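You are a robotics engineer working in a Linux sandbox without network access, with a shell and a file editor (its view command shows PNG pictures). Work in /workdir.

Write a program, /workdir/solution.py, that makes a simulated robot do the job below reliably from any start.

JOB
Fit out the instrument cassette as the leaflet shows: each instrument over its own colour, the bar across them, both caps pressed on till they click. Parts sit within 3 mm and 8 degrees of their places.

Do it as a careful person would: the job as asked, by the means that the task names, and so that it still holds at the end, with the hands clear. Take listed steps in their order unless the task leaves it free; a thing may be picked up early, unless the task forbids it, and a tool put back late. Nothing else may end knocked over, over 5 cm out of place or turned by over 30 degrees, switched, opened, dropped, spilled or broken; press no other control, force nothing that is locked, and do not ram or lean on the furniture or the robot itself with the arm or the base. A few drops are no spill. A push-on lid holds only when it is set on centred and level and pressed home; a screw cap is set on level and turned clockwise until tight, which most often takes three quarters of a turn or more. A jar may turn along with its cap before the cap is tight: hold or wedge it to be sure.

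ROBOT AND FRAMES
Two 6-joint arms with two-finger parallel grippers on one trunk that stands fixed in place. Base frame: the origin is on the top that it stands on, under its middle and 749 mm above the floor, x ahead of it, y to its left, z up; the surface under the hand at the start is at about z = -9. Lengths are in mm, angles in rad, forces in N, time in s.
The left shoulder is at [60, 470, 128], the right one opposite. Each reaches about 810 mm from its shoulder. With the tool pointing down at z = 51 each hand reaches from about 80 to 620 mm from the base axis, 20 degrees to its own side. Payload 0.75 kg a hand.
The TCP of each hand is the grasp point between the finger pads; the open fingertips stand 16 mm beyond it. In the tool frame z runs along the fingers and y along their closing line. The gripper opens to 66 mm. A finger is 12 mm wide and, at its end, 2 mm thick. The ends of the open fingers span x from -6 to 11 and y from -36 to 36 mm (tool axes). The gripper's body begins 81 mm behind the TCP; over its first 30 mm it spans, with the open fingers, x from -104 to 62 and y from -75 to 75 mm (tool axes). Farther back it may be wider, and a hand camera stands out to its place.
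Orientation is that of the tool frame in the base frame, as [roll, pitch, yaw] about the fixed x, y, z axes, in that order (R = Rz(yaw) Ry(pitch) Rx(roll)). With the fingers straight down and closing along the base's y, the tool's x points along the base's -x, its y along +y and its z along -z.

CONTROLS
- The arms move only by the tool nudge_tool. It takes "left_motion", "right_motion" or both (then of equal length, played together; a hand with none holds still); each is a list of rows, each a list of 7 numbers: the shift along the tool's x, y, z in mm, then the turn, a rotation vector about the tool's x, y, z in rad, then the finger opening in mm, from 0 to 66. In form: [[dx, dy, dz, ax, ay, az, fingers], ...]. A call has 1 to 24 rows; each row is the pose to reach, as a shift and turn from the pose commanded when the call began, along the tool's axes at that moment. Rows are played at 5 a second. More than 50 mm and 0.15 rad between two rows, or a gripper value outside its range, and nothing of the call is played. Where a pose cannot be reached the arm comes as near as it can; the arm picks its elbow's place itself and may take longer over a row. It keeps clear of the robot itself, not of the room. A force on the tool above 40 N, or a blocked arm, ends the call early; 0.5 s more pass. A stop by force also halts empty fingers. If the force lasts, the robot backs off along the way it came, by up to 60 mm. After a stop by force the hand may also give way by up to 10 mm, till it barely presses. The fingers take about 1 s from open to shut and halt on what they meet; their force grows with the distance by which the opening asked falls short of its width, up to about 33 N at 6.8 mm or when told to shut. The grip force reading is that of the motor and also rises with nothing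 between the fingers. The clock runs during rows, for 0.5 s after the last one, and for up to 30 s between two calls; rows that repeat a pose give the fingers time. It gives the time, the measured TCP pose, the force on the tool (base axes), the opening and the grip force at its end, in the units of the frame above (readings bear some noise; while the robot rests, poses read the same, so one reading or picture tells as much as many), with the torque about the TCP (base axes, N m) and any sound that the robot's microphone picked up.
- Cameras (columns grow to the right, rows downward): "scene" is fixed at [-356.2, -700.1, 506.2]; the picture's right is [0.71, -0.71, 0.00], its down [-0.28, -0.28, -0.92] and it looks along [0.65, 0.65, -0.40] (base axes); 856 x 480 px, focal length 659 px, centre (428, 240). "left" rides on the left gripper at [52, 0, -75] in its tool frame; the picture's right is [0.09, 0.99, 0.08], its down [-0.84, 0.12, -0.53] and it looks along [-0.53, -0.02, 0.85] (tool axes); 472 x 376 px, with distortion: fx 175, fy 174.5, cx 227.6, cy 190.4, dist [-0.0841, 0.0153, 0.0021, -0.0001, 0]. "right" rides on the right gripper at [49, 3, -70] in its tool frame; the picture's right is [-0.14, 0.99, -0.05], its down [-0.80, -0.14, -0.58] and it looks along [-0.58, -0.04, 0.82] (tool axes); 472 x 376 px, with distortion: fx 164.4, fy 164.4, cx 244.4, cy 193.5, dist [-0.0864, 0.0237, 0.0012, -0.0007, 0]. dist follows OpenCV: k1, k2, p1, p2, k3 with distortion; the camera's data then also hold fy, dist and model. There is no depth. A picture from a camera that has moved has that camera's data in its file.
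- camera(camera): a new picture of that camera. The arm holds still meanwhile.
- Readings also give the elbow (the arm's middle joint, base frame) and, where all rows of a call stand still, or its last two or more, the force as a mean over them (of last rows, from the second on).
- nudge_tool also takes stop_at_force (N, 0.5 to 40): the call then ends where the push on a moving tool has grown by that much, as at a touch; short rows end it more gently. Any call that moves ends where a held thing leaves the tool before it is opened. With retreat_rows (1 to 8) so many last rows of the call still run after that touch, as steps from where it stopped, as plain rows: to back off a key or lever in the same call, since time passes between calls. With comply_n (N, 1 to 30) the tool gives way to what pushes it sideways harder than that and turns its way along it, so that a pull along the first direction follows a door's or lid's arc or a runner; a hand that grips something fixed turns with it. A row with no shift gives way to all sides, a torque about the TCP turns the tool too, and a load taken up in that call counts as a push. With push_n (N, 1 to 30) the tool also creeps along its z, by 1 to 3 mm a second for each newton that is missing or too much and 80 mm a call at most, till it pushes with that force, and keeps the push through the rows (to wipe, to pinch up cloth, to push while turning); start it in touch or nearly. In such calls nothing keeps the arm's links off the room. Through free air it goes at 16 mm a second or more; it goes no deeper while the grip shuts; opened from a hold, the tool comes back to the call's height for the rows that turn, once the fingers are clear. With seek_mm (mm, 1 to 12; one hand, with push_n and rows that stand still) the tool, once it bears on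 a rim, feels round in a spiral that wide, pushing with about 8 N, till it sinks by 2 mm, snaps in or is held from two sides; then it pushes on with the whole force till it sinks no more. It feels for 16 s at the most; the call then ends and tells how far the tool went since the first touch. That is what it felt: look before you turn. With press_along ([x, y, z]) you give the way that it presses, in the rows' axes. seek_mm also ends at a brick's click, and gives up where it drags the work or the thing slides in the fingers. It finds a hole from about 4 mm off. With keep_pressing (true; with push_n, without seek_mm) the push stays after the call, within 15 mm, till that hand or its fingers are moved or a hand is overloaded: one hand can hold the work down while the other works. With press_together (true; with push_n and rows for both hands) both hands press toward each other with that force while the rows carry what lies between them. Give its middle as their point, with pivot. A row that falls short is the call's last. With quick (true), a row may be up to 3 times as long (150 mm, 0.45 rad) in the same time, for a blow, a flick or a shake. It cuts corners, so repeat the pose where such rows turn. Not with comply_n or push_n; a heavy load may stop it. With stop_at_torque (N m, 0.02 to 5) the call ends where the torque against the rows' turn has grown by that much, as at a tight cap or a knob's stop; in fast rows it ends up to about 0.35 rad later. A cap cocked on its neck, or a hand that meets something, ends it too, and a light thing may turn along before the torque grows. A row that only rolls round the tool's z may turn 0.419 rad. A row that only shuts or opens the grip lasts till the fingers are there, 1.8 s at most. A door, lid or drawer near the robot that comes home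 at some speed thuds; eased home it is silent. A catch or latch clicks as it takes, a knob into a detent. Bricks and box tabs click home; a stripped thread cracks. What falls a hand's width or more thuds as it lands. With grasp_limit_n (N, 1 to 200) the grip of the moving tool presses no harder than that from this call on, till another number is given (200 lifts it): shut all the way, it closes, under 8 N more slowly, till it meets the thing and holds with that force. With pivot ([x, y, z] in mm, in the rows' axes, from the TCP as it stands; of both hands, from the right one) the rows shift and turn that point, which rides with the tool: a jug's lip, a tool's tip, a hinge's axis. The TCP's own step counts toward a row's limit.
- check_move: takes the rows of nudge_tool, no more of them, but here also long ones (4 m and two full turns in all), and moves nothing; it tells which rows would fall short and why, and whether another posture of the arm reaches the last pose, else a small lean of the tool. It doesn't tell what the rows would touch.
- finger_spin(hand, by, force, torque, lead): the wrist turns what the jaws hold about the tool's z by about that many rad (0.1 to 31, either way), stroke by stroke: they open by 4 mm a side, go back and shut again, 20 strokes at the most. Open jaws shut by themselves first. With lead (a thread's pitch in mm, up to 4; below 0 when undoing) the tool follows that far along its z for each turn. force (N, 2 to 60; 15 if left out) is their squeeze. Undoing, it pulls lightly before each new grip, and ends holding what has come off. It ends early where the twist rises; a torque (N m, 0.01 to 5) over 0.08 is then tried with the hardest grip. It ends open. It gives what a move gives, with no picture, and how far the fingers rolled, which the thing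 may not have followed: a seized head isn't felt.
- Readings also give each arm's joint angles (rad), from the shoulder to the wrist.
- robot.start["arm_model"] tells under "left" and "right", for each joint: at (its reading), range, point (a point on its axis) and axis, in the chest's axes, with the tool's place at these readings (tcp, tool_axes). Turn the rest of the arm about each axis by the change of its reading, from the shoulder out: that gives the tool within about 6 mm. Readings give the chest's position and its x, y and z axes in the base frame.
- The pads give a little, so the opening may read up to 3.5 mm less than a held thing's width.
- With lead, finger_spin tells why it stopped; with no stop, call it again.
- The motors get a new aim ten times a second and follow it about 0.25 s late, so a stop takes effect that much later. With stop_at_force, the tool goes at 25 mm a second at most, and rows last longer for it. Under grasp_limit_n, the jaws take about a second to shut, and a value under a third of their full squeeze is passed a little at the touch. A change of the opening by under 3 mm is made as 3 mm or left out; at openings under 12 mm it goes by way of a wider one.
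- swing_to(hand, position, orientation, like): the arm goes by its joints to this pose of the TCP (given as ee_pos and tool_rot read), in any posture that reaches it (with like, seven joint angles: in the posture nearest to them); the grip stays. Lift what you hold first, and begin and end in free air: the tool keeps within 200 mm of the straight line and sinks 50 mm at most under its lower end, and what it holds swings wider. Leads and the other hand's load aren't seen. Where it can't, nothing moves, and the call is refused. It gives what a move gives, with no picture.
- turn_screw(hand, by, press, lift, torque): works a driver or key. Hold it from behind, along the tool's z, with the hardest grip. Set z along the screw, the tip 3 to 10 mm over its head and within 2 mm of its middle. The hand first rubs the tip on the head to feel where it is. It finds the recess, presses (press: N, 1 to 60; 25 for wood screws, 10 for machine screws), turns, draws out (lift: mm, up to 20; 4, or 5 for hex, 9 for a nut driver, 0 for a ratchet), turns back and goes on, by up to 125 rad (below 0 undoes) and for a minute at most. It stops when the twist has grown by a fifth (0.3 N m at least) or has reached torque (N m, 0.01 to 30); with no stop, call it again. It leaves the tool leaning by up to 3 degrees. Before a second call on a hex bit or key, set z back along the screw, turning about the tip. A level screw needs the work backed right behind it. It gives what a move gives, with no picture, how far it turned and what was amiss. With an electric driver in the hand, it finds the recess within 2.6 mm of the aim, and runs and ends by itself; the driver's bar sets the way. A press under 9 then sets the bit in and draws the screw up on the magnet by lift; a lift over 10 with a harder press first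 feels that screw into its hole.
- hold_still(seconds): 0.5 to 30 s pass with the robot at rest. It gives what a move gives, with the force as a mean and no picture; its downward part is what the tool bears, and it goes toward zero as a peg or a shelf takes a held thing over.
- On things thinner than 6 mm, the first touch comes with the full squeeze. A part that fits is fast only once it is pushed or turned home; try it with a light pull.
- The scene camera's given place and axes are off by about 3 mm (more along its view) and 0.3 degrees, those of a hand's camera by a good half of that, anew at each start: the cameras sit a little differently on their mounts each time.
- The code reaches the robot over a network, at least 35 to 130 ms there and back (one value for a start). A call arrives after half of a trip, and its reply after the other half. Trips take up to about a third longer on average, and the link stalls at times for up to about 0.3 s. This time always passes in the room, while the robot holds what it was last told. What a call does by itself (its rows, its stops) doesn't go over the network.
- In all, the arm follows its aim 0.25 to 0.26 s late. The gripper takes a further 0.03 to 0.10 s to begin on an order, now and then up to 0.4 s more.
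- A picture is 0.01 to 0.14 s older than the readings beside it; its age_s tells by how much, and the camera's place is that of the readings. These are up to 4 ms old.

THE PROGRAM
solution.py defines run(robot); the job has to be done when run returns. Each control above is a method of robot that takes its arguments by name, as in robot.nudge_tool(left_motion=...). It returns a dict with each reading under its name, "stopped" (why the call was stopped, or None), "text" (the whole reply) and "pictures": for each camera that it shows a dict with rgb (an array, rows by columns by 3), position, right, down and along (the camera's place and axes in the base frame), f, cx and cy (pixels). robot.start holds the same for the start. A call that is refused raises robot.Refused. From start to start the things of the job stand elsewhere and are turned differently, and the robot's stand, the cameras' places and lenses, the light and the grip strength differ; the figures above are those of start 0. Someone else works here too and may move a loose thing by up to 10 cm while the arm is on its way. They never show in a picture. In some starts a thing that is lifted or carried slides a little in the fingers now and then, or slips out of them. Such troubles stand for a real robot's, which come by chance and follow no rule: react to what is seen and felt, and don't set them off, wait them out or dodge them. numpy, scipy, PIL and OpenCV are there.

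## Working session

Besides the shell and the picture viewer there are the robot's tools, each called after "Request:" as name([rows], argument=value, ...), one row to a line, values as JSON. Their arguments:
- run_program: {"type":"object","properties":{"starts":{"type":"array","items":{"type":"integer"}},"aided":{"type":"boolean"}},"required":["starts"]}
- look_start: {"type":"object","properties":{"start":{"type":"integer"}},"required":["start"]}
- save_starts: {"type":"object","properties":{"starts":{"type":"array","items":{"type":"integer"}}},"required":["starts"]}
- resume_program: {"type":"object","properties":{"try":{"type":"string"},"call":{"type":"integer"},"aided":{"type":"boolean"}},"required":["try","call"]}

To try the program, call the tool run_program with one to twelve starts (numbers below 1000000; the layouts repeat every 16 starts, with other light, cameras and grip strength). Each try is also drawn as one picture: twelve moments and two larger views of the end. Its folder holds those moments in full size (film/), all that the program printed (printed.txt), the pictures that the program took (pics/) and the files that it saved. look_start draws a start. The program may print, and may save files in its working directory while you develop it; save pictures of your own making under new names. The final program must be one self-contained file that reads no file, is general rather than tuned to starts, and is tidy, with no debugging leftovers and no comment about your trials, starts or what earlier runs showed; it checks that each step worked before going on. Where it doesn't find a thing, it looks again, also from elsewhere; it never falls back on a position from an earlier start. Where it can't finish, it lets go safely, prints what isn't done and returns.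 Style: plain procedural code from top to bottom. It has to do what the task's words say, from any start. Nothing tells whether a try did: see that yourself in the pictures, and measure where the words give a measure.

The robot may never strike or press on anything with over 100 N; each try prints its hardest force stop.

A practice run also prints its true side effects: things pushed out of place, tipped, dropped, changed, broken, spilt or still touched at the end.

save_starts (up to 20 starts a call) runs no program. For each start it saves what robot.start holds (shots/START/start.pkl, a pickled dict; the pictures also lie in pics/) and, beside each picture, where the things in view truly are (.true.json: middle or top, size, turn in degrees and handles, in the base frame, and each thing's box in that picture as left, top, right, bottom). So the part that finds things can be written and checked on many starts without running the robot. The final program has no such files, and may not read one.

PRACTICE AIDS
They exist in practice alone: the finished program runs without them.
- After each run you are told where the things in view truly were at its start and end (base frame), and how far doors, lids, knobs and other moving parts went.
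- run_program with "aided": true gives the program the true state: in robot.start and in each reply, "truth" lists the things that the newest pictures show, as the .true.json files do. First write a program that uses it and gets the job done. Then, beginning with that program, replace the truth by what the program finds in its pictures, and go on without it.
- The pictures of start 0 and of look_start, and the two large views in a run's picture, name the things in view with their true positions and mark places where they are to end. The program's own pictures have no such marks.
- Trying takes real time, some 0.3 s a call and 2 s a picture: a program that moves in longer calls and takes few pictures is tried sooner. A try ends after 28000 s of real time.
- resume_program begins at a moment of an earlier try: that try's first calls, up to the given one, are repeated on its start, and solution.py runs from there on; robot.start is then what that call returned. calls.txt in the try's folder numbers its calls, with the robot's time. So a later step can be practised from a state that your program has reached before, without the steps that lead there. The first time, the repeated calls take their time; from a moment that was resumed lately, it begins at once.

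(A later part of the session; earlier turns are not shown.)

```bash
cd /workdir; python3 -c "
import json,pickle
for i in range(16):
    T={}
    for c in ['scene','left','right']:
        d=json.load(open(f'/workdir/shots/{i}/pics/000_{c}.true.json'))
        if i==0: print(d.keys())
        for t in d['things']:
            T[(t['name'],tuple(t['centre']))]=t
    s=pickle.load(open(f'shots/{i}/start.pkl','rb'))
    print('---',i,s['left_ee_pos'],s['right_ee_pos'], s['pictures']['scene']['position'],s['pictures']['scene']['f'])
    o=''
    for k in sorted(T):
        t=T[k]
        n=t['name'].split()[-1]
        if n in('excavator','plugger','scaler','burnisher','mirror') or 'model' in t['name']: continue
        o+=' %s(%d,%d|%d%s)'%(n[:4],t['centre'][0],t['centre'][1],t['yaw'],' T%d'%t['tilt'] if t['tilt'] else '')
        if n=='bar': o+='L%d z%d'%(t['size'][0],t['foot_top_z'][0])
    print(o)
"
```

```text
dict_keys(['time_s', 'things'])
dict_keys(['time_s', 'things'])
dict_keys(['time_s', 'things'])
--- 0 [334.3, 116.2, 201.4] [302.7, -184.1, 253.2] [-356.2 -700.1  506.2] 659.4
 cap(464,255|51) cap(559,464|-169) hold(343,-212|-45) pot(387,-271|80) bar(258,-298|-6)L222 z-9 cass(374,22|-91) comb(184,-121|-99) comb(418,-399|33) prob(295,444|-86) disp(420,-224|-36) expl(313,203|94)
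--- 1 [337.7, 400.8, 276.3] [395.2, -469.2, 203.9] [-526.9 -695.9  542.5] 659.4
 cap(142,579|1) cap(385,607|96) hold(69,-224|-45) pot(146,-39|90) bar(210,-107|12)L230 z-10 comb(97,139|24) comb(210,-183|34) prob(276,540|-89) disp(304,-250|-59) expl(283,292|91)
--- 2 [303.6, 468.0, 313.3] [395.4, -470.1, 203.8] [  -10.6 -1250.5   522.5] 659.4
 cap(89,336|89) hold(341,-72|3) pot(251,-105|-64) bar(285,-215|-3)L214 z-7 comb(148,90|-80) comb(503,-174|-137) prob(335,586|-117) disp(339,-149|19) expl(230,379|63)
--- 3 [361.4, 210.4, 209.3] [348.3, -65.0, 208.2] [-492.5 -505.8  501.2] 659.4
 cap(225,218|-88) cap(497,35|-37) hold(165,-204|17) pot(176,-133|163) bar(390,-278|-11)L226 z-2 cass(358,60|-92) comb(175,-315|2) comb(351,-366|-177) prob(350,540|-109) disp(393,-183|41) expl(270,309|71)
--- 4 [407.5, 331.4, 209.4] [350.2, -53.4, 207.2] [  77.4 -867.9  430.3] 659.4
 cap(402,309|106) cap(521,540|24) hold(524,-360|105) pot(297,-167|92) bar(362,-236|29)L224 z-1 cass(350,64|-89) comb(133,-9|93) comb(472,12|89) prob(252,329|-109) disp(353,-372|-91) expl(239,290|71)
--- 5 [293.7, 198.5, 295.3] [288.7, -28.1, 200.8] [  24.  -726.8  417.4] 659.4
 cap(156,349|-77) cap(264,286|-76) hold(112,-262|121) pot(604,-153|92) bar(319,-206|-22)L216 z-7 cass(369,91|-91) comb(144,-6|83) comb(299,-118|-8) prob(504,511|-113) disp(281,-292|-63) expl(415,295|67)
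--- 6 [302.7, 185.7, 299.8] [286.5, -44.4, 237.6] [-437.8 -621.   481.6] 659.4
 cap(455,262|103) cap(488,446|149) hold(158,10|-82) pot(140,-66|102) bar(390,-217|13)L216 z-1 cass(348,72|-92) comb(188,-258|-28) comb(507,-302|148) prob(372,449|-98) disp(403,-168|-82) expl(344,255|82)
--- 7 [355.2, 296.6, 264.7] [289.9, -10.1, 206.6] [ -369.2 -1290.1   789.7] 659.4
 cap(428,589|76) cap(497,158|57) hold(440,-265|157) pot(496,-95|-9) bar(289,-197|1)L229 z-2 cass(379,99|-89) comb(339,-92|3) comb(413,-164|2) prob(267,531|-92) disp(231,20|-48) expl(263,448|88)
--- 8 [300.5, 189.1, 291.0] [332.4, -122.8, 202.0] [  51.8 -237.6 1074.1] 587.1
 cap(238,168|29) cap(597,368|17) hold(460,-400|-119) pot(472,-255|-150) bar(355,-206|-4)L219 z-8 cass(350,38|-90) comb(130,-276|-93) comb(182,-7|-82) prob(367,267|87) disp(264,-264|66) expl(374,426|-93)
--- 9 [346.7, 235.2, 260.3] [345.3, -77.3, 206.9] [ -287.  -1123.4   410.6] 659.4
 cap(493,-30|19) hold(393,-392|-117) pot(230,-368|156) bar(296,-290|-10)L217 z-2 cass(385,12|-96) comb(176,8|-113) comb(255,-180|-47) rest(335,350|-81) prob(317,465|-81) disp(509,-291|42) expl(353,234|99)
--- 10 [352.1, 227.2, 237.3] [332.6, -122.3, 204.7] [ -398.3 -1463.    891.7] 659.4
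 cap(201,502|55) cap(394,248|-178) hold(43,-128|42) pot(505,-292|-149) bar(206,-238|-3)L223 z-5 cass(354,31|-94) comb(158,33|-100) comb(428,-380|-89) prob(253,289|-118) disp(224,-365|105) expl(234,253|62)
--- 11 [370.4, 377.0, 301.4] [395.3, -470.1, 204.2] [-278.6 -673.7  588.3] 651.5
 cap(554,511|177) cap(567,286|-1) hold(622,-221|-26) pot(203,109|-57) bar(296,-191|-7)L226 z-8 comb(295,-126|-25) comb(374,-303|30) prob(251,529|-51) disp(253,-327|45) expl(406,339|-51)
--- 12 [308.3, 176.0, 279.7] [336.3, -110.0, 235.6] [-389.8 -539.8  419.2] 583.3
 cap(429,246|146) cap(564,390|130) hold(167,-259|-53) pot(220,-265|-104) bar(363,-239|-26)L217 z-2 cass(308,79|-92) comb(205,-122|3) comb(424,-69|81) prob(311,508|-101) disp(85,-329|74) expl(289,392|79)
--- 13 [336.8, 110.9, 234.1] [369.8, -196.1, 205.4] [ 117.4  300.4 1145.6] 440.5
 cap(230,91|115) cap(552,241|65) hold(567,-333|-18) pot(108,-341|-108) bar(399,-287|-33)L221 z-6 cass(403,17|-99) comb(349,-184|-15) comb(353,-432|-18) prob(431,478|-124) disp(222,-69|11) expl(296,280|-124)
--- 14 [315.4, 275.1, 329.2] [289.3, -18.2, 207.7] [ -469.7 -1274.4   849.5] 659.4
 cap(508,180|-2) cap(579,390|-48) hold(395,-305|-176) pot(505,-173|161) bar(337,-237|-17)L219 z-1 cass(392,109|-92) comb(167,-26|107) comb(366,-93|24) prob(379,593|-85) disp(513,-262|112) expl(401,357|95)
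--- 15 [323.0, 420.5, 241.2] [395.8, -469.1, 204.2] [-213.4 -855.7  423.6] 659.4
 cap(375,414|57) cap(415,503|-98) hold(497,-224|-153) pot(135,56|155) bar(235,-211|-6)L229 z-6 comb(118,-96|-3) comb(325,-134|3) prob(265,426|-88) disp(549,-272|63) expl(262,509|92)
```

View /workdir/runs/002_start3/pics/000_right.png

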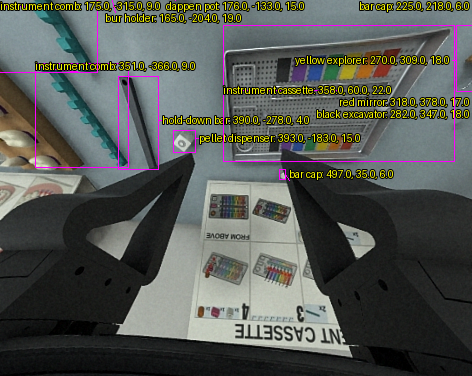

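```bash
cd /workdir; mkdir -p dev; cat > dev/base.py <<'EOF'
import numpy as np, cv2, pickle, time
from scipy.spatial.transform import Rotation as Rot
S={}
LOG=[]
def Rm(rpy): return Rot.from_euler('xyz',rpy).as_matrix()
def down(yaw=0.,pitch=0.):
    return Rot.from_euler('z',yaw).as_matrix()@Rot.from_euler('y',pitch).as_matrix()@np.diag([-1.,1,-1])
def init(robot):
    S['robot']=robot; S['r']=robot.start
    for h in('left','right'):
        S[h]=dict(p=np.array(robot.start[h+'_ee_pos'],float),R=Rm(robot.start[h+'_tool_rot']),g=66.)
def meas(h): return np.array(S['r'][h+'_ee_pos'],float),Rm(S['r'][h+'_tool_rot'])
def go(h,p=None,R=None,g=None,step=40,hold=0,**kw):
    c=S[h]
    p=c['p'] if p is None else np.array(p,float); R=c['R'] if R is None else R; g=c['g'] if g is None else g
    d=c['R'].T@(p-c['p']); w=Rot.from_matrix(c['R'].T@R).as_rotvec()
    n=max(1,int(np.ceil(max(np.linalg.norm(d)/step,np.linalg.norm(w)/0.14))))
    if n+hold>24:
        go(h,(p+c['p'])/2,c['R']@Rot.from_rotvec(w/2).as_matrix(),g,step,0,**kw); return go(h,p,R,g,step,hold,**kw)
    rows=[[*map(float,d*i/n),*map(float,w*i/n),float(g)] for i in range(1,n+1)]
    rows+=[rows[-1]]*hold
    r=S['robot'].nudge_tool(**{h+'_motion':rows},**kw)
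    S['r']=r; c.update(p=p,R=R,g=g)
    mp,mR=meas(h)
    print(h,'t=%.1f'%r['time_s'],'cmd',p.round(1),'err',(mp-p).round(1),np.degrees(Rot.from_matrix(mR@R.T).as_rotvec()).round(2),'F',r[h+'_force'],'g',r[h+'_gripper_width'],r['stopped'],list(r.get('pictures',{})))
    LOG.append(('move',h,p,R,{k:v for k,v in r.items() if k!='pictures'}))
    return r
def pic(cam):
    r=S['robot'].camera(camera=cam)
    LOG.append(('pic',cam,r,dict(S['r'],pictures=None)))
    return r
def save(): pickle.dump(LOG,open('log.pkl','wb'))
EOF
cat dev/base.py > solution.py; cat >> solution.py <<'EOF'
def run(robot):
    init(robot)
    print(dir(robot))
    print(robot.start.get('truth'))
    print(robot.check_move(left_motion=[[0,0,0,0,0,0,66],[-900,0,0,0,0,0,66]]))
    r=go('right',[300,-350,250],down()); print(r['text'])
    r=pic('scene'); print(r.keys(), r['text'])
    go('left',[400,130,200],down(0,-0.5)); r=pic('left'); print(r['text'])
    for y in (150,50,-40):
        go('left',[490,y,200],down(0,-0.5)); pic('left')
    for y in (-40,50,150):
        go('left',[470,y,100],down(0,-0.5)); pic('left')
    go('left',[400,100,150],down(0,0.0)); pic('left')
    go('left',[400,100,70],down(0,0.0)); pic('left')
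    go('left',[400,20,70],down(0,0.0)); pic('left')
    go('left',[400,-70,70],down(0,0.0)); pic('left')
    go('left',g=0,hold=5); pic('left')
    go('left',[330,330,70],down(0,0.0),g=66); pic('left')
    go('left',[330,330,200],down(0,0.0),g=66)
    go('right',[420,-230,80],down()); pic('right')
    go('right',[430,-399,80],down()); pic('right')
    go('right',[420,-70,70],down()); pic('right')
    go('right',[370,-20,70],down(1.57)); pic('right')
    go('right',[370,20,170],down(1.57)); pic('right')
    save()
EOF
```

```text
(no output)
```

Request:
run_program(starts=[0], aided=true)

```text
start 0: the program ran to its end; ended at 32 s after 40 calls; force stops 0; side effects: none; picture: runs/003_start0/film.png
truly, at the start (base frame, mm): instrument comb middle [418.0, -399.0, 1.0], turned 33.0 degrees; instrument comb middle [184.0, -121.0, 1.0], turned -99.0 degrees; red mirror middle [300.0, 365.0, 10.0], turned -86.0 degrees; orange probe middle [295.0, 444.0, 10.0], turned -86.0 degrees; yellow explorer middle [313.0, 203.0, 10.0], turned 94.0 degrees; green scaler middle [298.0, 404.0, 10.0], turned -86.0 degrees; blue plugger middle [303.0, 324.0, 10.0], turned -86.0 degrees; purple burnisher middle [309.0, 243.0, 10.0], turned 94.0 degrees; black excavator middle [307.0, 283.0, 10.0], turned -86.0 degrees; dappen pot middle [387.0, -271.0, 8.0], turned 80.0 degrees; bur holder middle [343.0, -212.0, 12.0], turned -45.0 degrees; pellet dispenser middle [420.0, -224.0, 8.0], turned -36.0 degrees; hold-down bar middle [258.0, -298.0, -3.0], turned -6.0 degrees; bar cap middle [559.0, 464.0, -1.0], turned -169.0 degrees; bar cap middle [464.0, 255.0, -1.0], turned 51.0 degrees; instrument cassette middle [374.0, 22.0, 15.0], turned -91.0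 degrees
truly, at the end (base frame, mm): instrument comb middle [418.0, -399.0, 1.0], turned 33.0 degrees; instrument comb middle [184.0, -121.0, 1.0], turned -99.0 degrees; red mirror middle [300.0, 365.0, 10.0], turned -86.0 degrees; orange probe middle [295.0, 444.0, 10.0], turned -86.0 degrees; yellow explorer middle [313.0, 203.0, 10.0], turned 94.0 degrees; green scaler middle [298.0, 404.0, 10.0], turned -86.0 degrees; blue plugger middle [303.0, 324.0, 10.0], turned -86.0 degrees; purple burnisher middle [309.0, 243.0, 10.0], turned 94.0 degrees; black excavator middle [307.0, 283.0, 10.0], turned -86.0 degrees; dappen pot middle [387.0, -271.0, 8.0], turned 80.0 degrees; bur holder middle [343.0, -212.0, 12.0], turned -45.0 degrees; pellet dispenser middle [420.0, -224.0, 8.0], turned -36.0 degrees; hold-down bar middle [258.0, -298.0, -3.0], turned -6.0 degrees; bar cap middle [559.0, 464.0, -1.0], turned -169.0 degrees; bar cap middle [464.0, 255.0, -1.0], turned 51.0 degrees; instrument cassette middle [374.0, 22.0, 15.0], turned -91.0 degrees
 -0.01]
right_gripper_width: 66.0
right_grasp_force: 0.0
right_joint angles: [0.461, -0.286, 0.0, 1.806, 0.005, 1.627, 0.457]
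right_elbow: [34.9, -482.1, 432.9]
right joints allow a turn about the tool's z of: [2.618, -3.491]
chest position: [-0.0, -0.1, 128.2]
chest axes: [[1.0, 0.0, 0.0], [0.0, 1.0, 0.0], [0.0, 0.0, 1.0]]
dict_keys(['stopped', 'text', 'taken', 'truth', 'pictures']) taken
left t=3.0 cmd [400. 130. 200.] err [  1.4  -2.4 -10.7] [1.15 1.26 0.23] F [11.3, -15.2, 2.4] g 66.0 None []
taken
left t=4.2 cmd [490. 150. 200.] err [-5.5  1.9  3. ] [ 0.03 -0.06 -0.02] F [-13.7, 12.2, -5.9] g 66.0 None []
left t=5.4 cmd [490.  50. 200.] err [-2.1  1.8  3.2] [-0.33  0.06  0.08] F [-16.0, 20.9, -9.0] g 66.0 None []
left t=6.3 cmd [490. -40. 200.] err [-1.4 69.3  2.6] [-0.28 -0.06  0.05] F [-6.9, 9.5, -1.4] g 66.0 None []
left t=7.6 cmd [470. -40. 100.] err [ -1.4  70.1 -21.6] [1.71 1.42 0.18] F [17.1, -24.2, -1.1] g 66.0 None []
left t=8.8 cmd [470.  50. 100.] err [ -2.5  67.  -14.9] [1.04 1.14 0.23] F [12.3, -15.4, -1.6] g 66.0 None []
left t=10.1 cmd [470. 150. 100.] err [ -0.4  67.1 -12.8] [0.69 1.03 0.16] F [12.6, -10.2, -2.1] g 66.0 None []
left t=11.5 cmd [400. 100. 150.] err [ 0.  71.8  2.3] [-0.26 -0.69  0.2 ] F [-12.8, 11.8, -4.8] g 66.0 None []
left t=12.5 cmd [400. 100.  70.] err [ 2.7 67.   9.9] [-0.61 -0.69  0.03] F [1.6, -1.4, 5.6] g 66.0 None []
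left t=13.5 cmd [400.  20.  70.] err [-0.5 70.2  4.5] [-0.32 -0.4  -0.04] F [-13.0, 13.7, -3.1] g 66.0 None []
left t=14.7 cmd [400. -70.  70.] err [ 1.1 68.7  5. ] [-0.09 -0.17  0.03] F [-16.3, 22.8, -3.1] g 66.0 None []
left t=17.7 cmd [400. -70.  70.] err [ 1.9 68.1  5.2] [-0.09 -0.29  0.03] F [-12.6, 20.2, -2.6] g 0.0 None []
left t=20.5 cmd [330. 330.  70.] err [-0.4 65.9 -5.5] [-0.38  0.92 -0.09] F [12.6, -2.7, -1.2] g 66.0 None []
left t=21.9 cmd [330. 330. 200.] err [-0.9 68.3 -8.9] [-0.38  1.32  0.03] F [2.0, -0.6, -7.4] g 66.0 None []
right t=23.9 cmd [ 420. -230.   80.] err [-3.1 -3.9  2.5] [0.21 0.29 0.02] F [-11.1, -8.3, -0.8] g 66.0 None []
right t=25.5 cmd [ 430. -399.   80.] err [-0.2  2.8 -7. ] [0.43 1.32 0.09] F [14.9, 3.5, -0.7] g 66.0 None []
right t=27.9 cmd [420. -70.  70.] err [-0.2 -2.8  1.6] [ 0.21  0.06 -0.03] F [-15.0, -16.8, -3.8] g 66.0 None []
right t=30.9 cmd [370. -20.  70.] err [ 1.4 -0.1  0.6] [ 0.12  0.21 -0.65] F [-13.9, -21.7, -3.9] g 66.0 None []
right t=32.4 cmd [370.  20. 170.] err [  0.9 -14.8 -32.2] [ 0.12  0.21 -0.14] F [-6.7, -11.5, -1.0] g 66.0 None []
```

```bash
cd /workdir; ls runs/003_start0 runs/003_start0/pics | head -80; head -c 6000 runs/003_start0/printed.txt | cut -c1-1500; head -20 runs/003_start0/calls.txt | cut -c1-200
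```

```text
runs/003_start0:
calls.txt
film
film.png
log.pkl
pics
printed.txt
solution.py

runs/003_start0/pics:
000_left.json
000_left.png
000_right.json
000_right.png
000_scene.json
000_scene.png
003_scene.json
003_scene.png
005_left.json
005_left.png
007_left.json
007_left.png
009_left.json
009_left.png
011_left.json
011_left.png
014_left.json
014_left.png
016_left.json
016_left.png
018_left.json
018_left.png
020_left.json
020_left.png
022_left.json
022_left.png
025_left.json
025_left.png
027_left.json
027_left.png
029_left.json
029_left.png
032_left.json
032_left.png
035_right.json
035_right.png
037_right.json
037_right.png
040_right.json
040_right.png
043_right.json
043_right.png
045_right.json
045_right.png
['Refused', '__class__', '__copy__', '__deepcopy__', '__delattr__', '__dict__', '__dir__', '__doc__', '__eq__', '__firstlineno__', '__format__', '__ge__', '__getattr__', '__getattribute__', '__getstate__', '__gt__', '__hash__', '__init__', '__init_subclass__', '__le__', '__lt__', '__module__', '__ne__', '__new__', '__reduce__', '__reduce_ex__', '__repr__', '__setattr__', '__sizeof__', '__static_attributes__', '__str__', '__subclasshook__', '__weakref__', '_answer', '_n', 'start']
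[{'name': 'instrument comb', 'centre': [418.0, -399.0, 1.0], 'size': [184.0, 13.0, 20.0], 'yaw': 33.0, 'tilt': 0, 'foot_top_z': [-9.0, 12.0]}, {'name': 'instrument comb', 'centre': [184.0, -121.0, 1.0], 'size': [184.0, 13.0, 20.0], 'yaw': -99.0, 'tilt': 0, 'foot_top_z': [-9.0, 12.0]}, {'name': 'red mirror', 'centre': [300.0, 365.0, 10.0], 'size': [15.0, 156.0, 11.0], 'yaw': -86.0, 'tilt': 0, 'foot_top_z': [5.0, 16.0]}, {'name': 'orange probe', 'centre': [295.0, 444.0, 10.0], 'size': [12.0, 155.0, 11.0], 'yaw': -86.0, 'tilt': 0, 'foot_top_z': [5.0, 16.0]}, {'name': 'yellow explorer', 'centre': [313.0, 203.0, 10.0], 'size': [11.0, 155.0, 11.0], 'yaw': 94.0, 'tilt': 0, 'foot_top_z': [5.0, 16.0]}, {'name': 'green scaler', 'centre': [298.0, 404.0, 10.0], 'size': [11.0, 155.0, 11.0], 'yaw': -86.0, 'tilt': 0, 'foot_top_z': [5.0, 16.0]}, {'name': 'blue plugger', 'centre': [303.0, 324.0, 10.0], 'size': [11.0, 155.0, 11.0], 'yaw': -86.0, 'tilt': 0, 'foot_top_z': [5.0, 16.0]}, {'name': 'purple burnisher', 'centre': [309.0, 243.0, 10.0], 'size': [11.0, 155.0, 11.0], 'yaw': 94.0, 'tilt': 0, 'foot_top_z': [5.0, 16.0]}, {'name': 'black excavator', 'centre': [307.0, 283.0, 10.0], 'size': [11.0, 155.0, 11.0], 'yaw': -86.0, 'tilt': 0, 'foot_top_z': [5.0, 16.0]}, {'name': 'dappen pot', 'centre': [387.0, -271.0, 8.0], 'size': [29.0, 29.0, 33.0], 'yaw': 80.0, 'tilt': 0, 'foot_top_z': [-9.0, 24.0]}, {'name': 'bur holder', 'centre': [343.0, -212.0, 12.0], 'size': [36.0, 21.0, 40.0], 'yaw': -45.0, '
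{'stopped': None, 'text': 'left hand would fall short: row 2 (row 2: the arm is stretched; short by 768.0 mm and 0.0 rad; no clear posture reaches the last pose from here)', 'left hand would fall short': 'row 2 (row 2: the arm is stretched; short by 768.0 mm and 0.0 rad; no clear posture reaches the last pose from here)', 'truth': [{'name': 'instrument comb', 'centre': [418.0, -399.0, 1.0], 'size': [184.0, 13.0, 20.0], 'yaw': 33.0, 'tilt': 0, 'foot_top_z': [-9.0, 12.0]}, {'name': 'instrument comb', 'centre': [184.0, -121.0, 1.0], 'size': [184.0, 13.0, 20.0], 'yaw': -99.0, 'tilt': 0, 'foot_top_z': [-9.0, 12.0]}, {'name': 'red mirror', 'centre': [300.0, 365.0, 10.0], 'size': [15.0, 156.0, 11.0], 'yaw': -86.0, 'tilt': 0, 'foot_top_z': [5.0, 16.0]}, {'name': 'orange probe', 'centre': [295.0, 444.0, 10.0], 'size': [12.0, 155.0, 11.0], 'yaw': -86.0, 'tilt': 0, 'foot_top_z': [5.0, 16.0]}, {'name': 'yellow explorer', 'centre': [313.0, 203.0, 10.0], 'size': [11.0, 155.0, 11.0], 'yaw': 94.0, 'tilt': 0, 'foot_top_z': [5.0, 16.0]}, {'name': 'green scaler', 'centre': [298.0, 404.0, 10.0], 'size': [11.0, 155.0, 11.0], 'yaw': -86.0, 'tilt': 0, 'foot_top_z': [5.0, 16.0]}, {'name': 'blue plugger', 'centre': [303.0, 324.0, 10.0], 'size': [11.0, 155.0, 11.0], 'yaw': -86.0, 'tilt': 0, 'foot_top_z': [5.0, 16.0]}, {'name': 'purple burnisher', 'centre': [309.0, 243.0, 10.0], 'size': [11.0, 155.0, 11.0], 'yaw': 94.0, 'tilt': 0, 'foot_top_z': [5.0, 16.0]}, {'name': 'black excavator', 'centre': [307.0
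right t=1.6 cmd [ 300. -350.  250.] err [ 2.   1.9 -2.1] [0.21 0.4  0.21] F [9.5, 5.5, 5.5] g 66.0 None []
time_s: 1.6
left_ee_pos: [334.6, 115.9, 201.4]
left_tool_rot: [3.133, -0.005, -3.14]
left_force: [5.2, -6.9, 5.1]
left_moment: [0.22, 0.3, -0.01]
left_gripper_width: 66.0
left_grasp_force: 0.2
left_joint angles: [0.911, 0.316, 0.0, 1.232, 0.0, 1.602, 0.911]
left_elbow: [152.0, 350.9, 394.9]
right_ee_pos: [302.0, -348.1, 247.9]
right_tool_rot: [3.138, -0.007, -3.138]
right_force: [9.5, 5.5, 5.5]
right_moment: [-0.04, 0.03, -0.01]
right_gripper_width: 66.0
right_grasp_force: 0.0
right_joint angles: [0.461, -0.286, 0.0, 1.806, 0.005, 1.627, 0.457]
right_elbow: [34.9, -482.1, 432.9]
ri
1 0.1 s check_move
2 1.6 s nudge_tool
3 1.6 s camera
4 3.0 s nudge_tool
5 3.0 s camera
6 4.2 s nudge_tool
7 4.2 s camera
8 5.4 s nudge_tool
9 5.5 s camera
10 6.3 s nudge_tool
11 6.3 s camera
12 7.6 s nudge_tool
13 7.7 s camera
14 8.8 s nudge_tool
15 8.9 s camera
16 10.1 s nudge_tool
17 10.1 s camera
18 11.5 s nudge_tool
19 11.5 s camera
20 12.5 s nudge_tool
```

View /workdir/runs/003_start0/film.png

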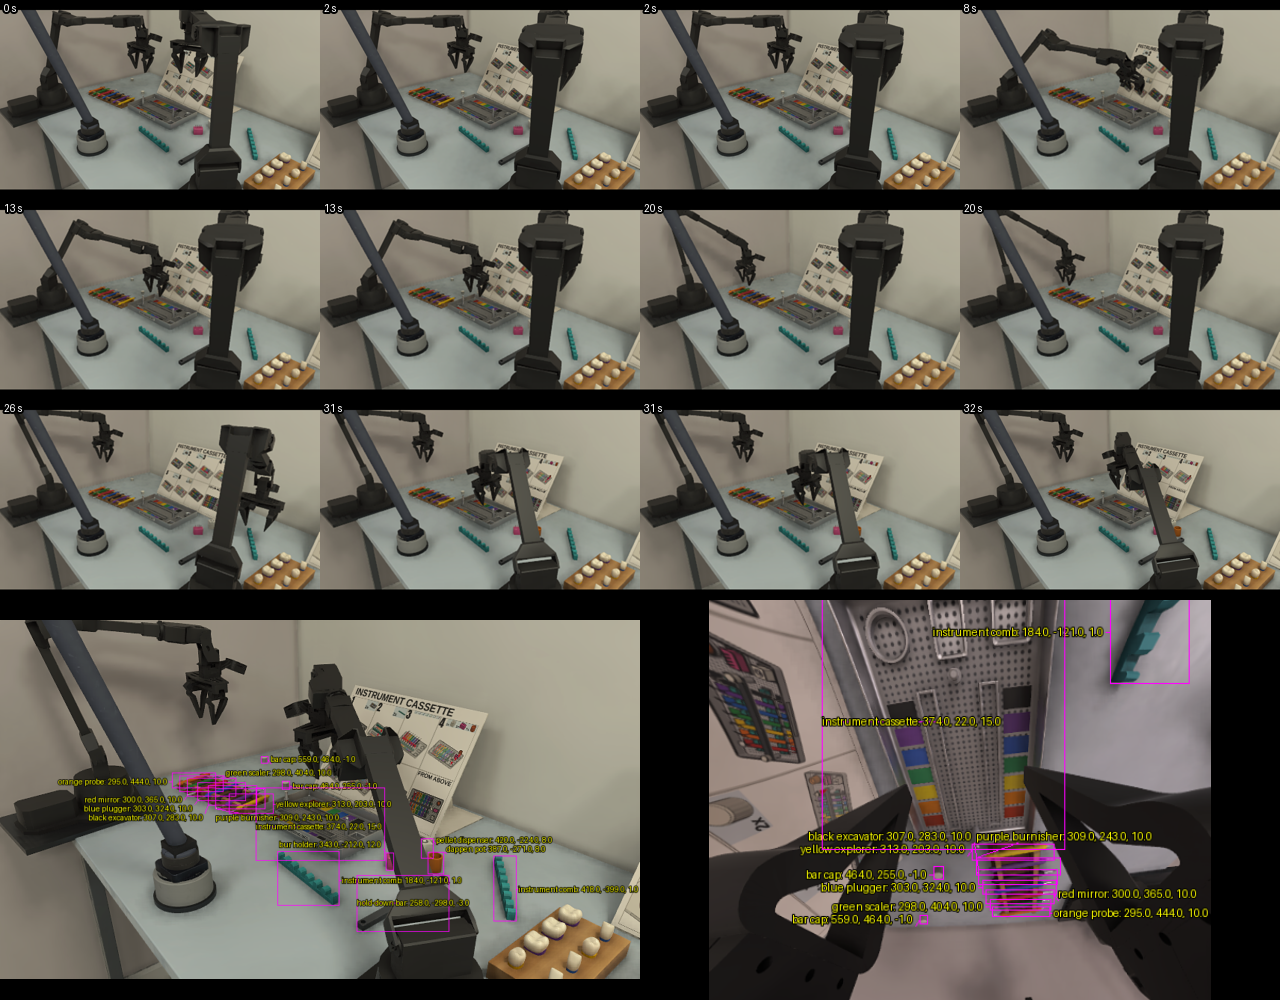

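```bash
cd /workdir; cat > dev/mont.py <<'EOF'
import sys,cv2,numpy as np,glob,os
def mont(files,out,cols=3,sc=1.0,rot=False):
    ims=[]
    for f in files:
        im=cv2.imread(f) if isinstance(f,str) else f
        if rot: im=im[::-1,::-1].copy()
        if im.shape[1]==856: im=cv2.resize(im,(472,265),interpolation=cv2.INTER_AREA)
        if sc!=1: im=cv2.resize(im,None,fx=sc,fy=sc,interpolation=cv2.INTER_CUBIC if sc>1 else cv2.INTER_AREA)
        if isinstance(f,str): cv2.putText(im,os.path.basename(f)[:-4],(3,14),0,0.5,(0,255,255),1)
        ims.append(im)
    H=max(i.shape[0] for i in ims);W=max(i.shape[1] for i in ims)
    ims=[np.pad(i,((0,H-i.shape[0]),(0,W-i.shape[1]),(0,0))) for i in ims]
    cols=min(cols,len(ims))
    while len(ims)%cols: ims.append(np.zeros_like(ims[0]))
    cv2.imwrite(out,np.vstack([np.hstack(ims[i:i+cols]) for i in range(0,len(ims),cols)]))
if __name__=='__main__':
    run=glob.glob('/workdir/runs/%03d_*'%int(sys.argv[1]))[0]
    cols=int(sys.argv[2]); sc=float(sys.argv[3].rstrip('r')); rot=sys.argv[3].endswith('r')
    fs=[]
    for a in sys.argv[4:]:
        if '-' in a:
            lo,hi=map(int,a.split('-')); fs+=sorted([f for f in glob.glob(run+'/pics/*.png') if lo<=int(os.path.basename(f).split('_')[0])<=hi],key=lambda f:int(os.path.basename(f).split('_')[0]))
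        else: fs+=sorted(glob.glob(run+'/pics/%03d_*.png'%int(a)))
    mont(fs,'/workdir/v/a.png',cols,sc,rot)
EOF
python3 dev/mont.py 3 2 1.8r 7 9 14 16; cp v/a.png v/b.png; python3 dev/mont.py 3 2 1.8r 25 29 35 40
```

```text
(no output)
```

View /workdir/v/b.png

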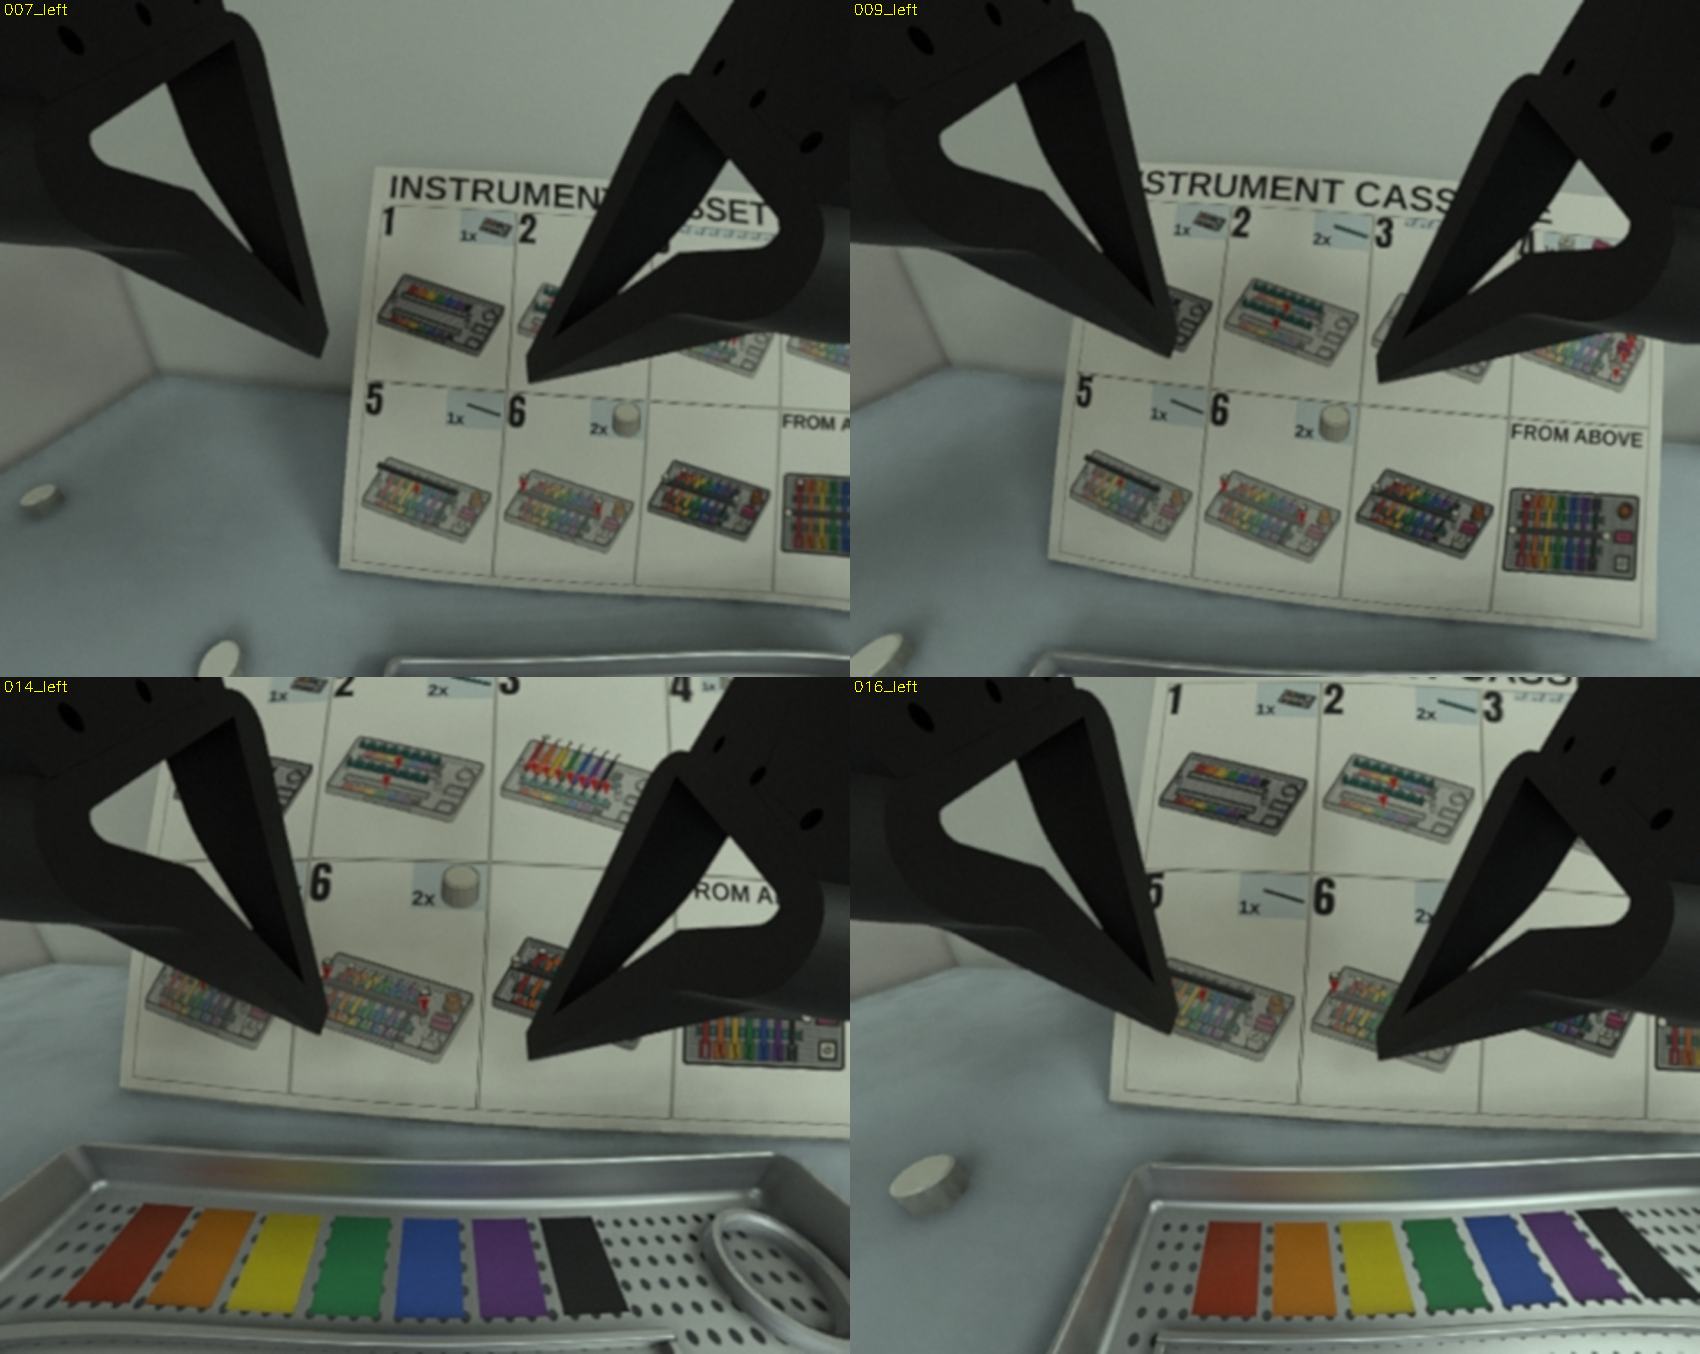

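View /workdir/v/a.png

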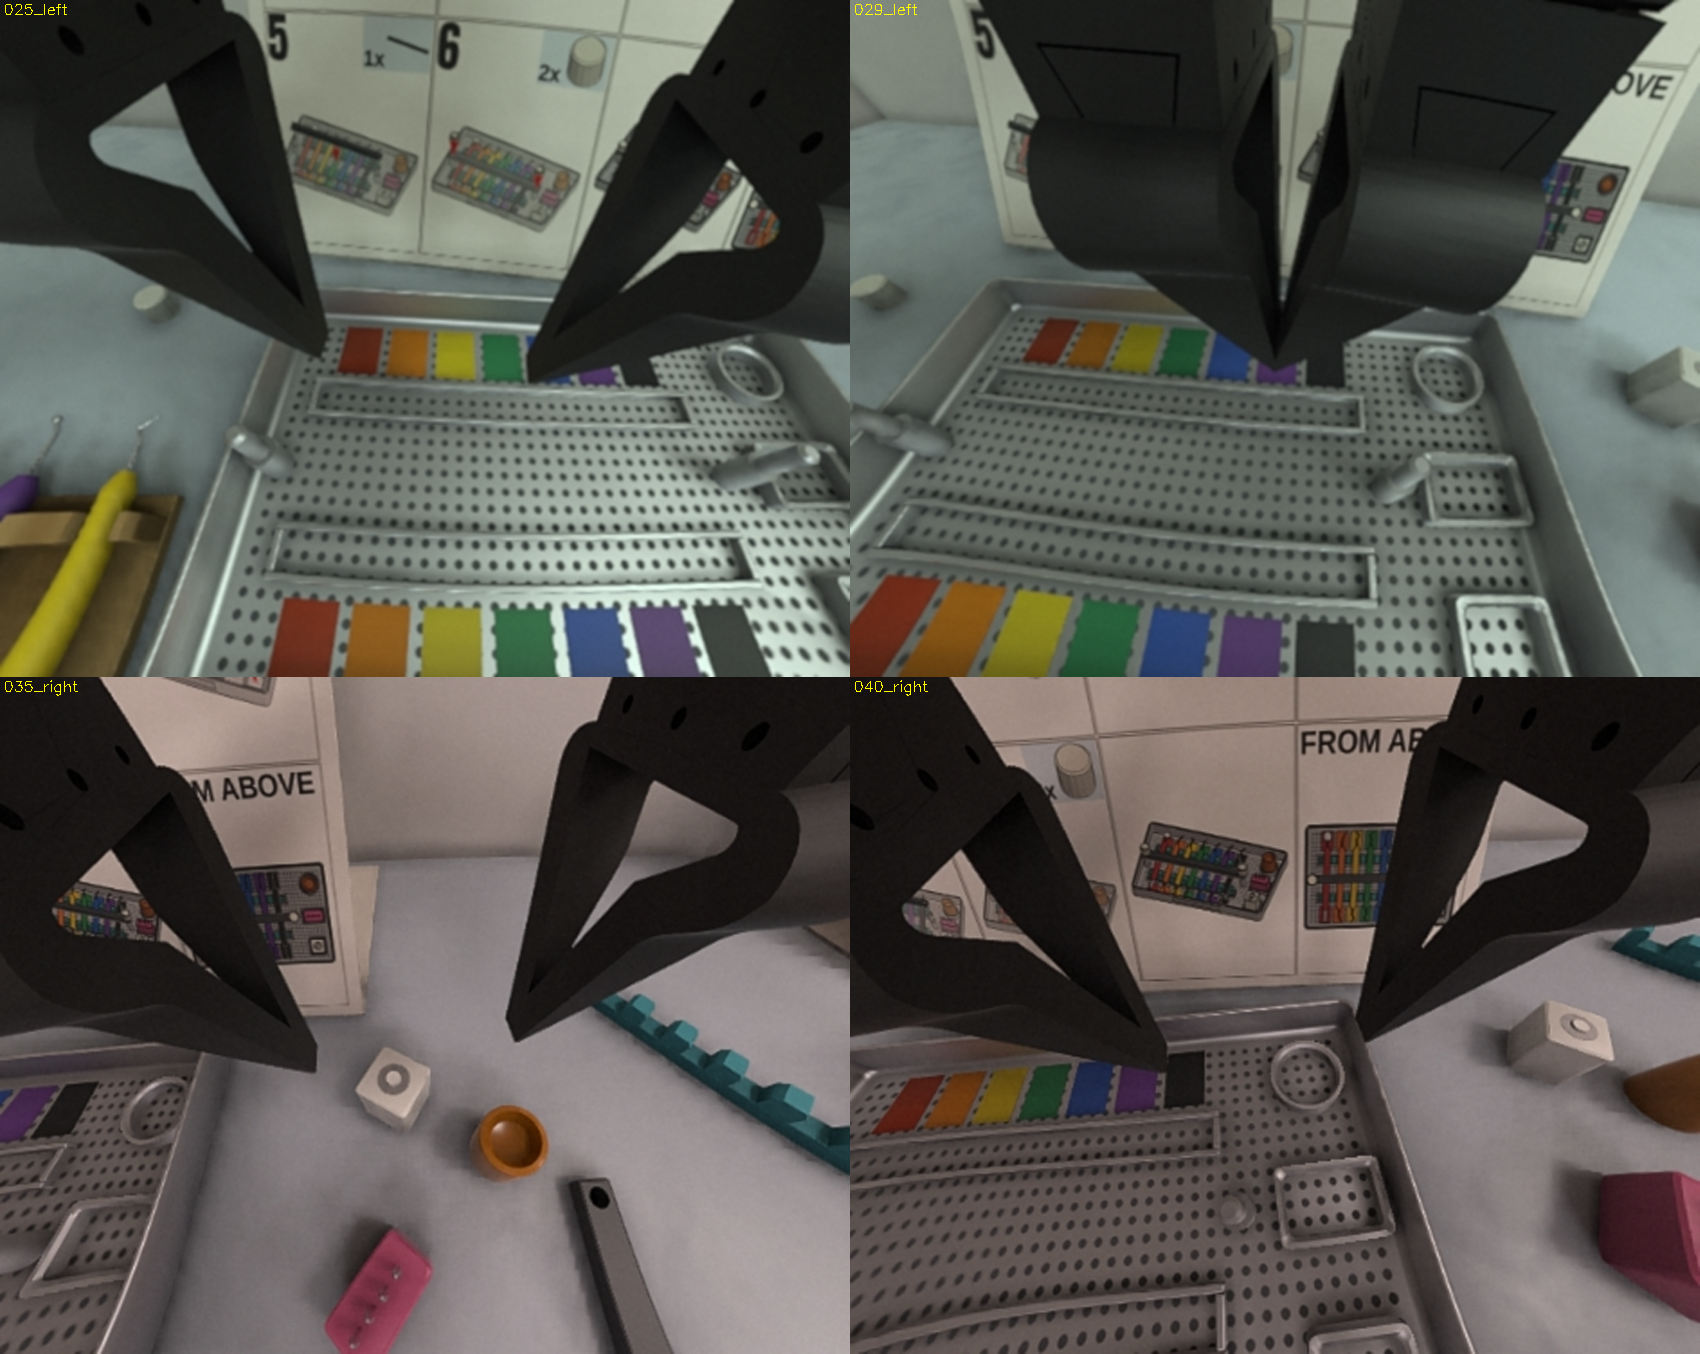

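```bash
cd /workdir; python3 -c "
import json,pickle,numpy as np
from scipy.spatial.transform import Rotation as Rot
np.set_printoptions(precision=3,suppress=True,linewidth=150)
for i in range(16):
    T={}
    for c in ['scene','left','right']:
        d=json.load(open(f'/workdir/shots/{i}/pics/000_{c}.true.json'))
        for t in d['things']: T[t['name']]=t
    ins=sorted([t for t in T.values() if t['size'][1]>140 and t['size'][0]<20],key=lambda t:t['centre'][1])
    print(i,[(t['name'].split()[0],int(t['yaw']),t['tilt']) for t in ins],[t for t in T.values() if 'rest' in t['name']])
for i in (0,5):
  s=pickle.load(open(f'shots/{i}/start.pkl','rb'))
  for h in ('left','right'):
    m=s['arm_model'][h]; P=np.array(m['point']);A=np.array(m['axis']);tcp=np.array(m['tcp']);R=np.array(m['tool_axes']).T
    for j in range(7):
        if j==2: continue
        Q=Rot.from_rotvec(-m['at'][j]*A[j]/np.linalg.norm(A[j])).as_matrix()
        tcp=Q@(tcp-P[j])+P[j]; R=Q@R
        P[j+1:]=(P[j+1:]-P[j])@Q.T+P[j]; A[j+1:]=A[j+1:]@Q.T
    if i==0: print(h); print(np.hstack([P,A])); 
    print(tcp,R.ravel())
for i in range(16):
  s=pickle.load(open(f'shots/{i}/start.pkl','rb'))
  o=''
  for h in ('left','right'):
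    p=s['pictures'][h]; R=Rot.from_euler('xyz',s[h+'_tool_rot']).as_matrix()
    o+=' %s %s %s f%.0f|'%((R.T@(p['position']-s[h+'_ee_pos'])).round(1),(R.T@p['along']).round(2),(R.T@p['right']).round(2),p['f'])
  print(o,s['chest position'][2])
"
```

```text
0 [('yellow', 94, 0), ('purple', 94, 0), ('black', -86, 0), ('blue', -86, 0), ('red', -86, 0), ('green', -86, 0), ('orange', -86, 0)] []
1 [('yellow', 91, 0), ('green', -89, 0), ('purple', -89, 0), ('blue', -89, 0), ('black', -89, 0), ('red', -89, 0), ('orange', -89, 0)] []
2 [('yellow', 63, 0), ('black', -117, 0), ('red', -117, 0), ('purple', -117, 0), ('green', -116, 0), ('blue', -117, 0), ('orange', -117, 0)] []
3 [('yellow', 71, 0), ('black', -109, 0), ('red', -112, 2), ('green', -109, 0), ('purple', -109, 0), ('blue', -109, 0), ('orange', -109, 0)] []
4 [('yellow', 71, 0), ('orange', -109, 0), ('purple', -109, 0), ('red', -109, 0), ('green', -109, 0), ('black', -109, 0), ('blue', -109, 0)] []
5 [('yellow', 67, 0), ('black', -113, 0), ('purple', -113, 0), ('red', -113, 0), ('blue', -113, 0), ('green', -113, 0), ('orange', -113, 0)] []
6 [('yellow', 82, 0), ('black', -98, 0), ('red', -98, 0), ('purple', -98, 0), ('green', 82, 0), ('orange', -98, 0), ('blue', -98, 0)] []
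7 [('green', 88, 0), ('purple', -92, 0), ('red', -92, 0), ('black', -92, 0), ('yellow', 88, 0), ('blue', -92, 0), ('orange', -92, 0)] []
8 [('black', -93, 0), ('orange', 87, 0), ('blue', 87, 0), ('green', 87, 0), ('purple', 87, 0), ('yellow', -93, 0), ('red', 87, 0)] []
9 [('yellow', 99, 0), ('red', 99, 0), ('black', 99, 0), ('blue', -81, 0), ('green', -81, 0), ('purple', -81, 0), ('orange', -81, 0)] [{'name': 'instrument rest', 'centre': [335.0, 350.0, 10.0], 'size': [266.0, 94.0, 23.0], 'yaw': -81.0, 'tilt': 0, 'foot_top_z': [-2.0, 22.0], 'box': [396, 58, 477, 141]}]
10 [('yellow', 62, 0), ('orange', -118, 0), ('red', -118, 0), ('black', -118, 0), ('blue', -118, 0), ('purple', -118, 0), ('green', -118, 0)] []
11 [('yellow', -51, 0), ('green', -51, 0), ('red', -51, 0), ('black', -51, 0), ('purple', -51, 0), ('blue', -51, 0), ('orange', -51, 0)] []
12 [('black', 79, 0), ('blue', 79, 0), ('red', -101, 0), ('yellow', 79, 0), ('green', 79, 0), ('purple', 79, 0), ('orange', -101, 0)] []
13 [('yellow', -124, 0), ('blue', -124, 0), ('red', -125, 0), ('black', -124, 0), ('green', -124, 0), ('purple', -124, 0), ('orange', -124, 0)] []
14 [('yellow', 95, 0), ('green', -85, 0), ('red', -85, 0), ('black', -85, 0), ('blue', -85, 0), ('purple', -85, 0), ('orange', -85, 0)] []
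15 [('red', -88, 0), ('purple', 92, 0), ('blue', -88, 0), ('orange', -88, 0), ('green', 92, 0), ('yellow', 92, 0), ('black', -88, 0)] []
left
[[ 60.    470.    -48.      0.      0.     -1.   ]
 [ 60.    470.      0.      0.      1.      0.   ]
 [ 60.    470.      0.      0.      0.      0.   ]
 [119.555 470.042 300.028   0.      1.      0.   ]
 [119.552 469.935 500.02   -0.      0.     -1.   ]
 [119.55  469.991 600.037   0.      1.     -0.   ]
 [119.57  469.982 704.745  -0.      0.     -1.   ]]
[119.462 469.979 799.751] [ 1.     0.001 -0.001 -0.001  1.    -0.     0.001  0.     1.   ]
right
[[  60.    -470.     -48.       0.       0.       1.   ]
 [  60.    -470.       0.       0.       1.       0.   ]
 [  60.    -470.       0.       0.       0.       0.   ]
 [ 119.505 -470.052  300.017    0.       1.       0.   ]
 [ 119.458 -470.033  500.048   -0.      -0.       1.   ]
 [ 119.428 -470.017  599.993   -0.       1.       0.   ]
 [ 119.376 -470.014  704.804   -0.       0.       1.   ]]
[ 119.236 -469.985  799.812] [ 1.    -0.001 -0.001  0.001  1.     0.     0.001 -0.     1.   ]
[119.332 470.002 799.73 ] [ 1.     0.001 -0.001 -0.001  1.     0.     0.001 -0.     1.   ]
[ 119.366 -470.045  799.76 ] [ 1.    -0.001 -0.001  0.001  1.    -0.     0.001  0.     1.   ]
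 [ 52.   -0.2 -76.2] [-0.53 -0.02  0.85] [0.09 0.99 0.08] f175| [ 48.4   2.9 -69.4] [-0.58 -0.04  0.82] [-0.14  0.99 -0.05] f164| 128.2
 [ 45.2   2.3 -70.3] [-0.53  0.05  0.85] [0.13 0.99 0.03] f178| [ 52.6   5.6 -72.4] [-0.6  0.   0.8] [-0.06  1.   -0.05] f155| 127.9
 [ 48.8  -0.7 -71.6] [-0.51  0.1   0.85] [ 0.06  0.99 -0.08] f166| [ 46.9   3.8 -74.7] [-0.54 -0.01  0.84] [-0.11  0.99 -0.06] f151| 128.1
 [ 45.2  -0.3 -72.2] [-0.52 -0.02  0.86] [0.06 1.   0.06] f158| [ 52.1   7.6 -74.3] [-0.64 -0.09  0.77] [-0.08  1.    0.06] f136| 128.1
 [ 48.1  -1.7 -75.1] [-0.55  0.05  0.84] [ 0.02  1.   -0.05] f182| [ 50.7  -2.3 -74.7] [-0.58  0.02  0.82] [-0.03  1.   -0.05] f135| 128.0
 [ 47.1  -4.4 -76.4] [-0.57  0.    0.82] [-0.  1. -0.] f160| [ 48.    1.4 -75.3] [-0.55  0.01  0.84] [-0.04  1.   -0.04] f144| 128.1
 [ 48.7  -0.4 -70.4] [-0.64  0.02  0.77] [-0.    1.   -0.03] f185| [ 42.1   4.1 -69.9] [-0.64 -0.09  0.77] [-0.17  0.98 -0.03] f176| 127.9
 [ 49.8   2.  -76.5] [-0.63  0.04  0.78] [ 0.05  1.   -0.01] f161| [ 48.4  -2.6 -73.4] [-0.62 -0.02  0.78] [-0.07  1.   -0.03] f172| 128.1
 [ 48.    0.5 -73.1] [-0.54  0.09  0.84] [ 0.06  1.   -0.07] f150| [ 52.4   4.1 -75.4] [-0.6   0.03  0.8 ] [-0.08  0.99 -0.1 ] f146| 128.0
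 [ 54.3   2.2 -75.6] [-0.62  0.06  0.78] [ 0.06  1.   -0.04] f163| [ 47.4   1.6 -74.8] [-0.61 -0.01  0.79] [-0.05  1.   -0.02] f167| 128.0
 [ 44.1  -0.1 -72.5] [-0.62  0.04  0.79] [0.13 0.99 0.05] f142| [ 49.4   8.5 -73.7] [-0.54 -0.07  0.84] [-0.12  0.99  0.  ] f178| 128.0
 [ 47.7   0.3 -74.4] [-0.51  0.09  0.86] [ 0.11  0.99 -0.04] f171| [ 43.5   7.8 -70. ] [-0.51 -0.07  0.86] [-0.01  1.    0.07] f175| 128.2
 [ 50.2  -2.5 -75.2] [-0.58  0.04  0.81] [ 0.06  1.   -0.01] f154| [ 44.5   4.1 -72.9] [-0.51 -0.06  0.86] [-0.05  1.    0.04] f160| 127.9
 [ 49.8   2.3 -76.3] [-0.57 -0.01  0.82] [-0.05  1.   -0.02] f149| [ 49.7   2.8 -70.4] [-0.62 -0.02  0.79] [-0.03  1.   -0.  ] f190| 128.0
 [ 52.2  -8.3 -73.6] [-0.51  0.01  0.86] [-0.03  1.   -0.03] f163| [ 44.1   5.2 -71.9] [-0.6  -0.04  0.8 ] [-0.06  1.    0.  ] f170| 128.1
 [ 48.1   2.3 -71. ] [-0.58  0.    0.82] [0.1  0.99 0.07] f176| [ 44.6   2.8 -72.5] [-0.59 -0.08  0.8 ] [-0.15  0.99 -0.01] f155| 128.0
```

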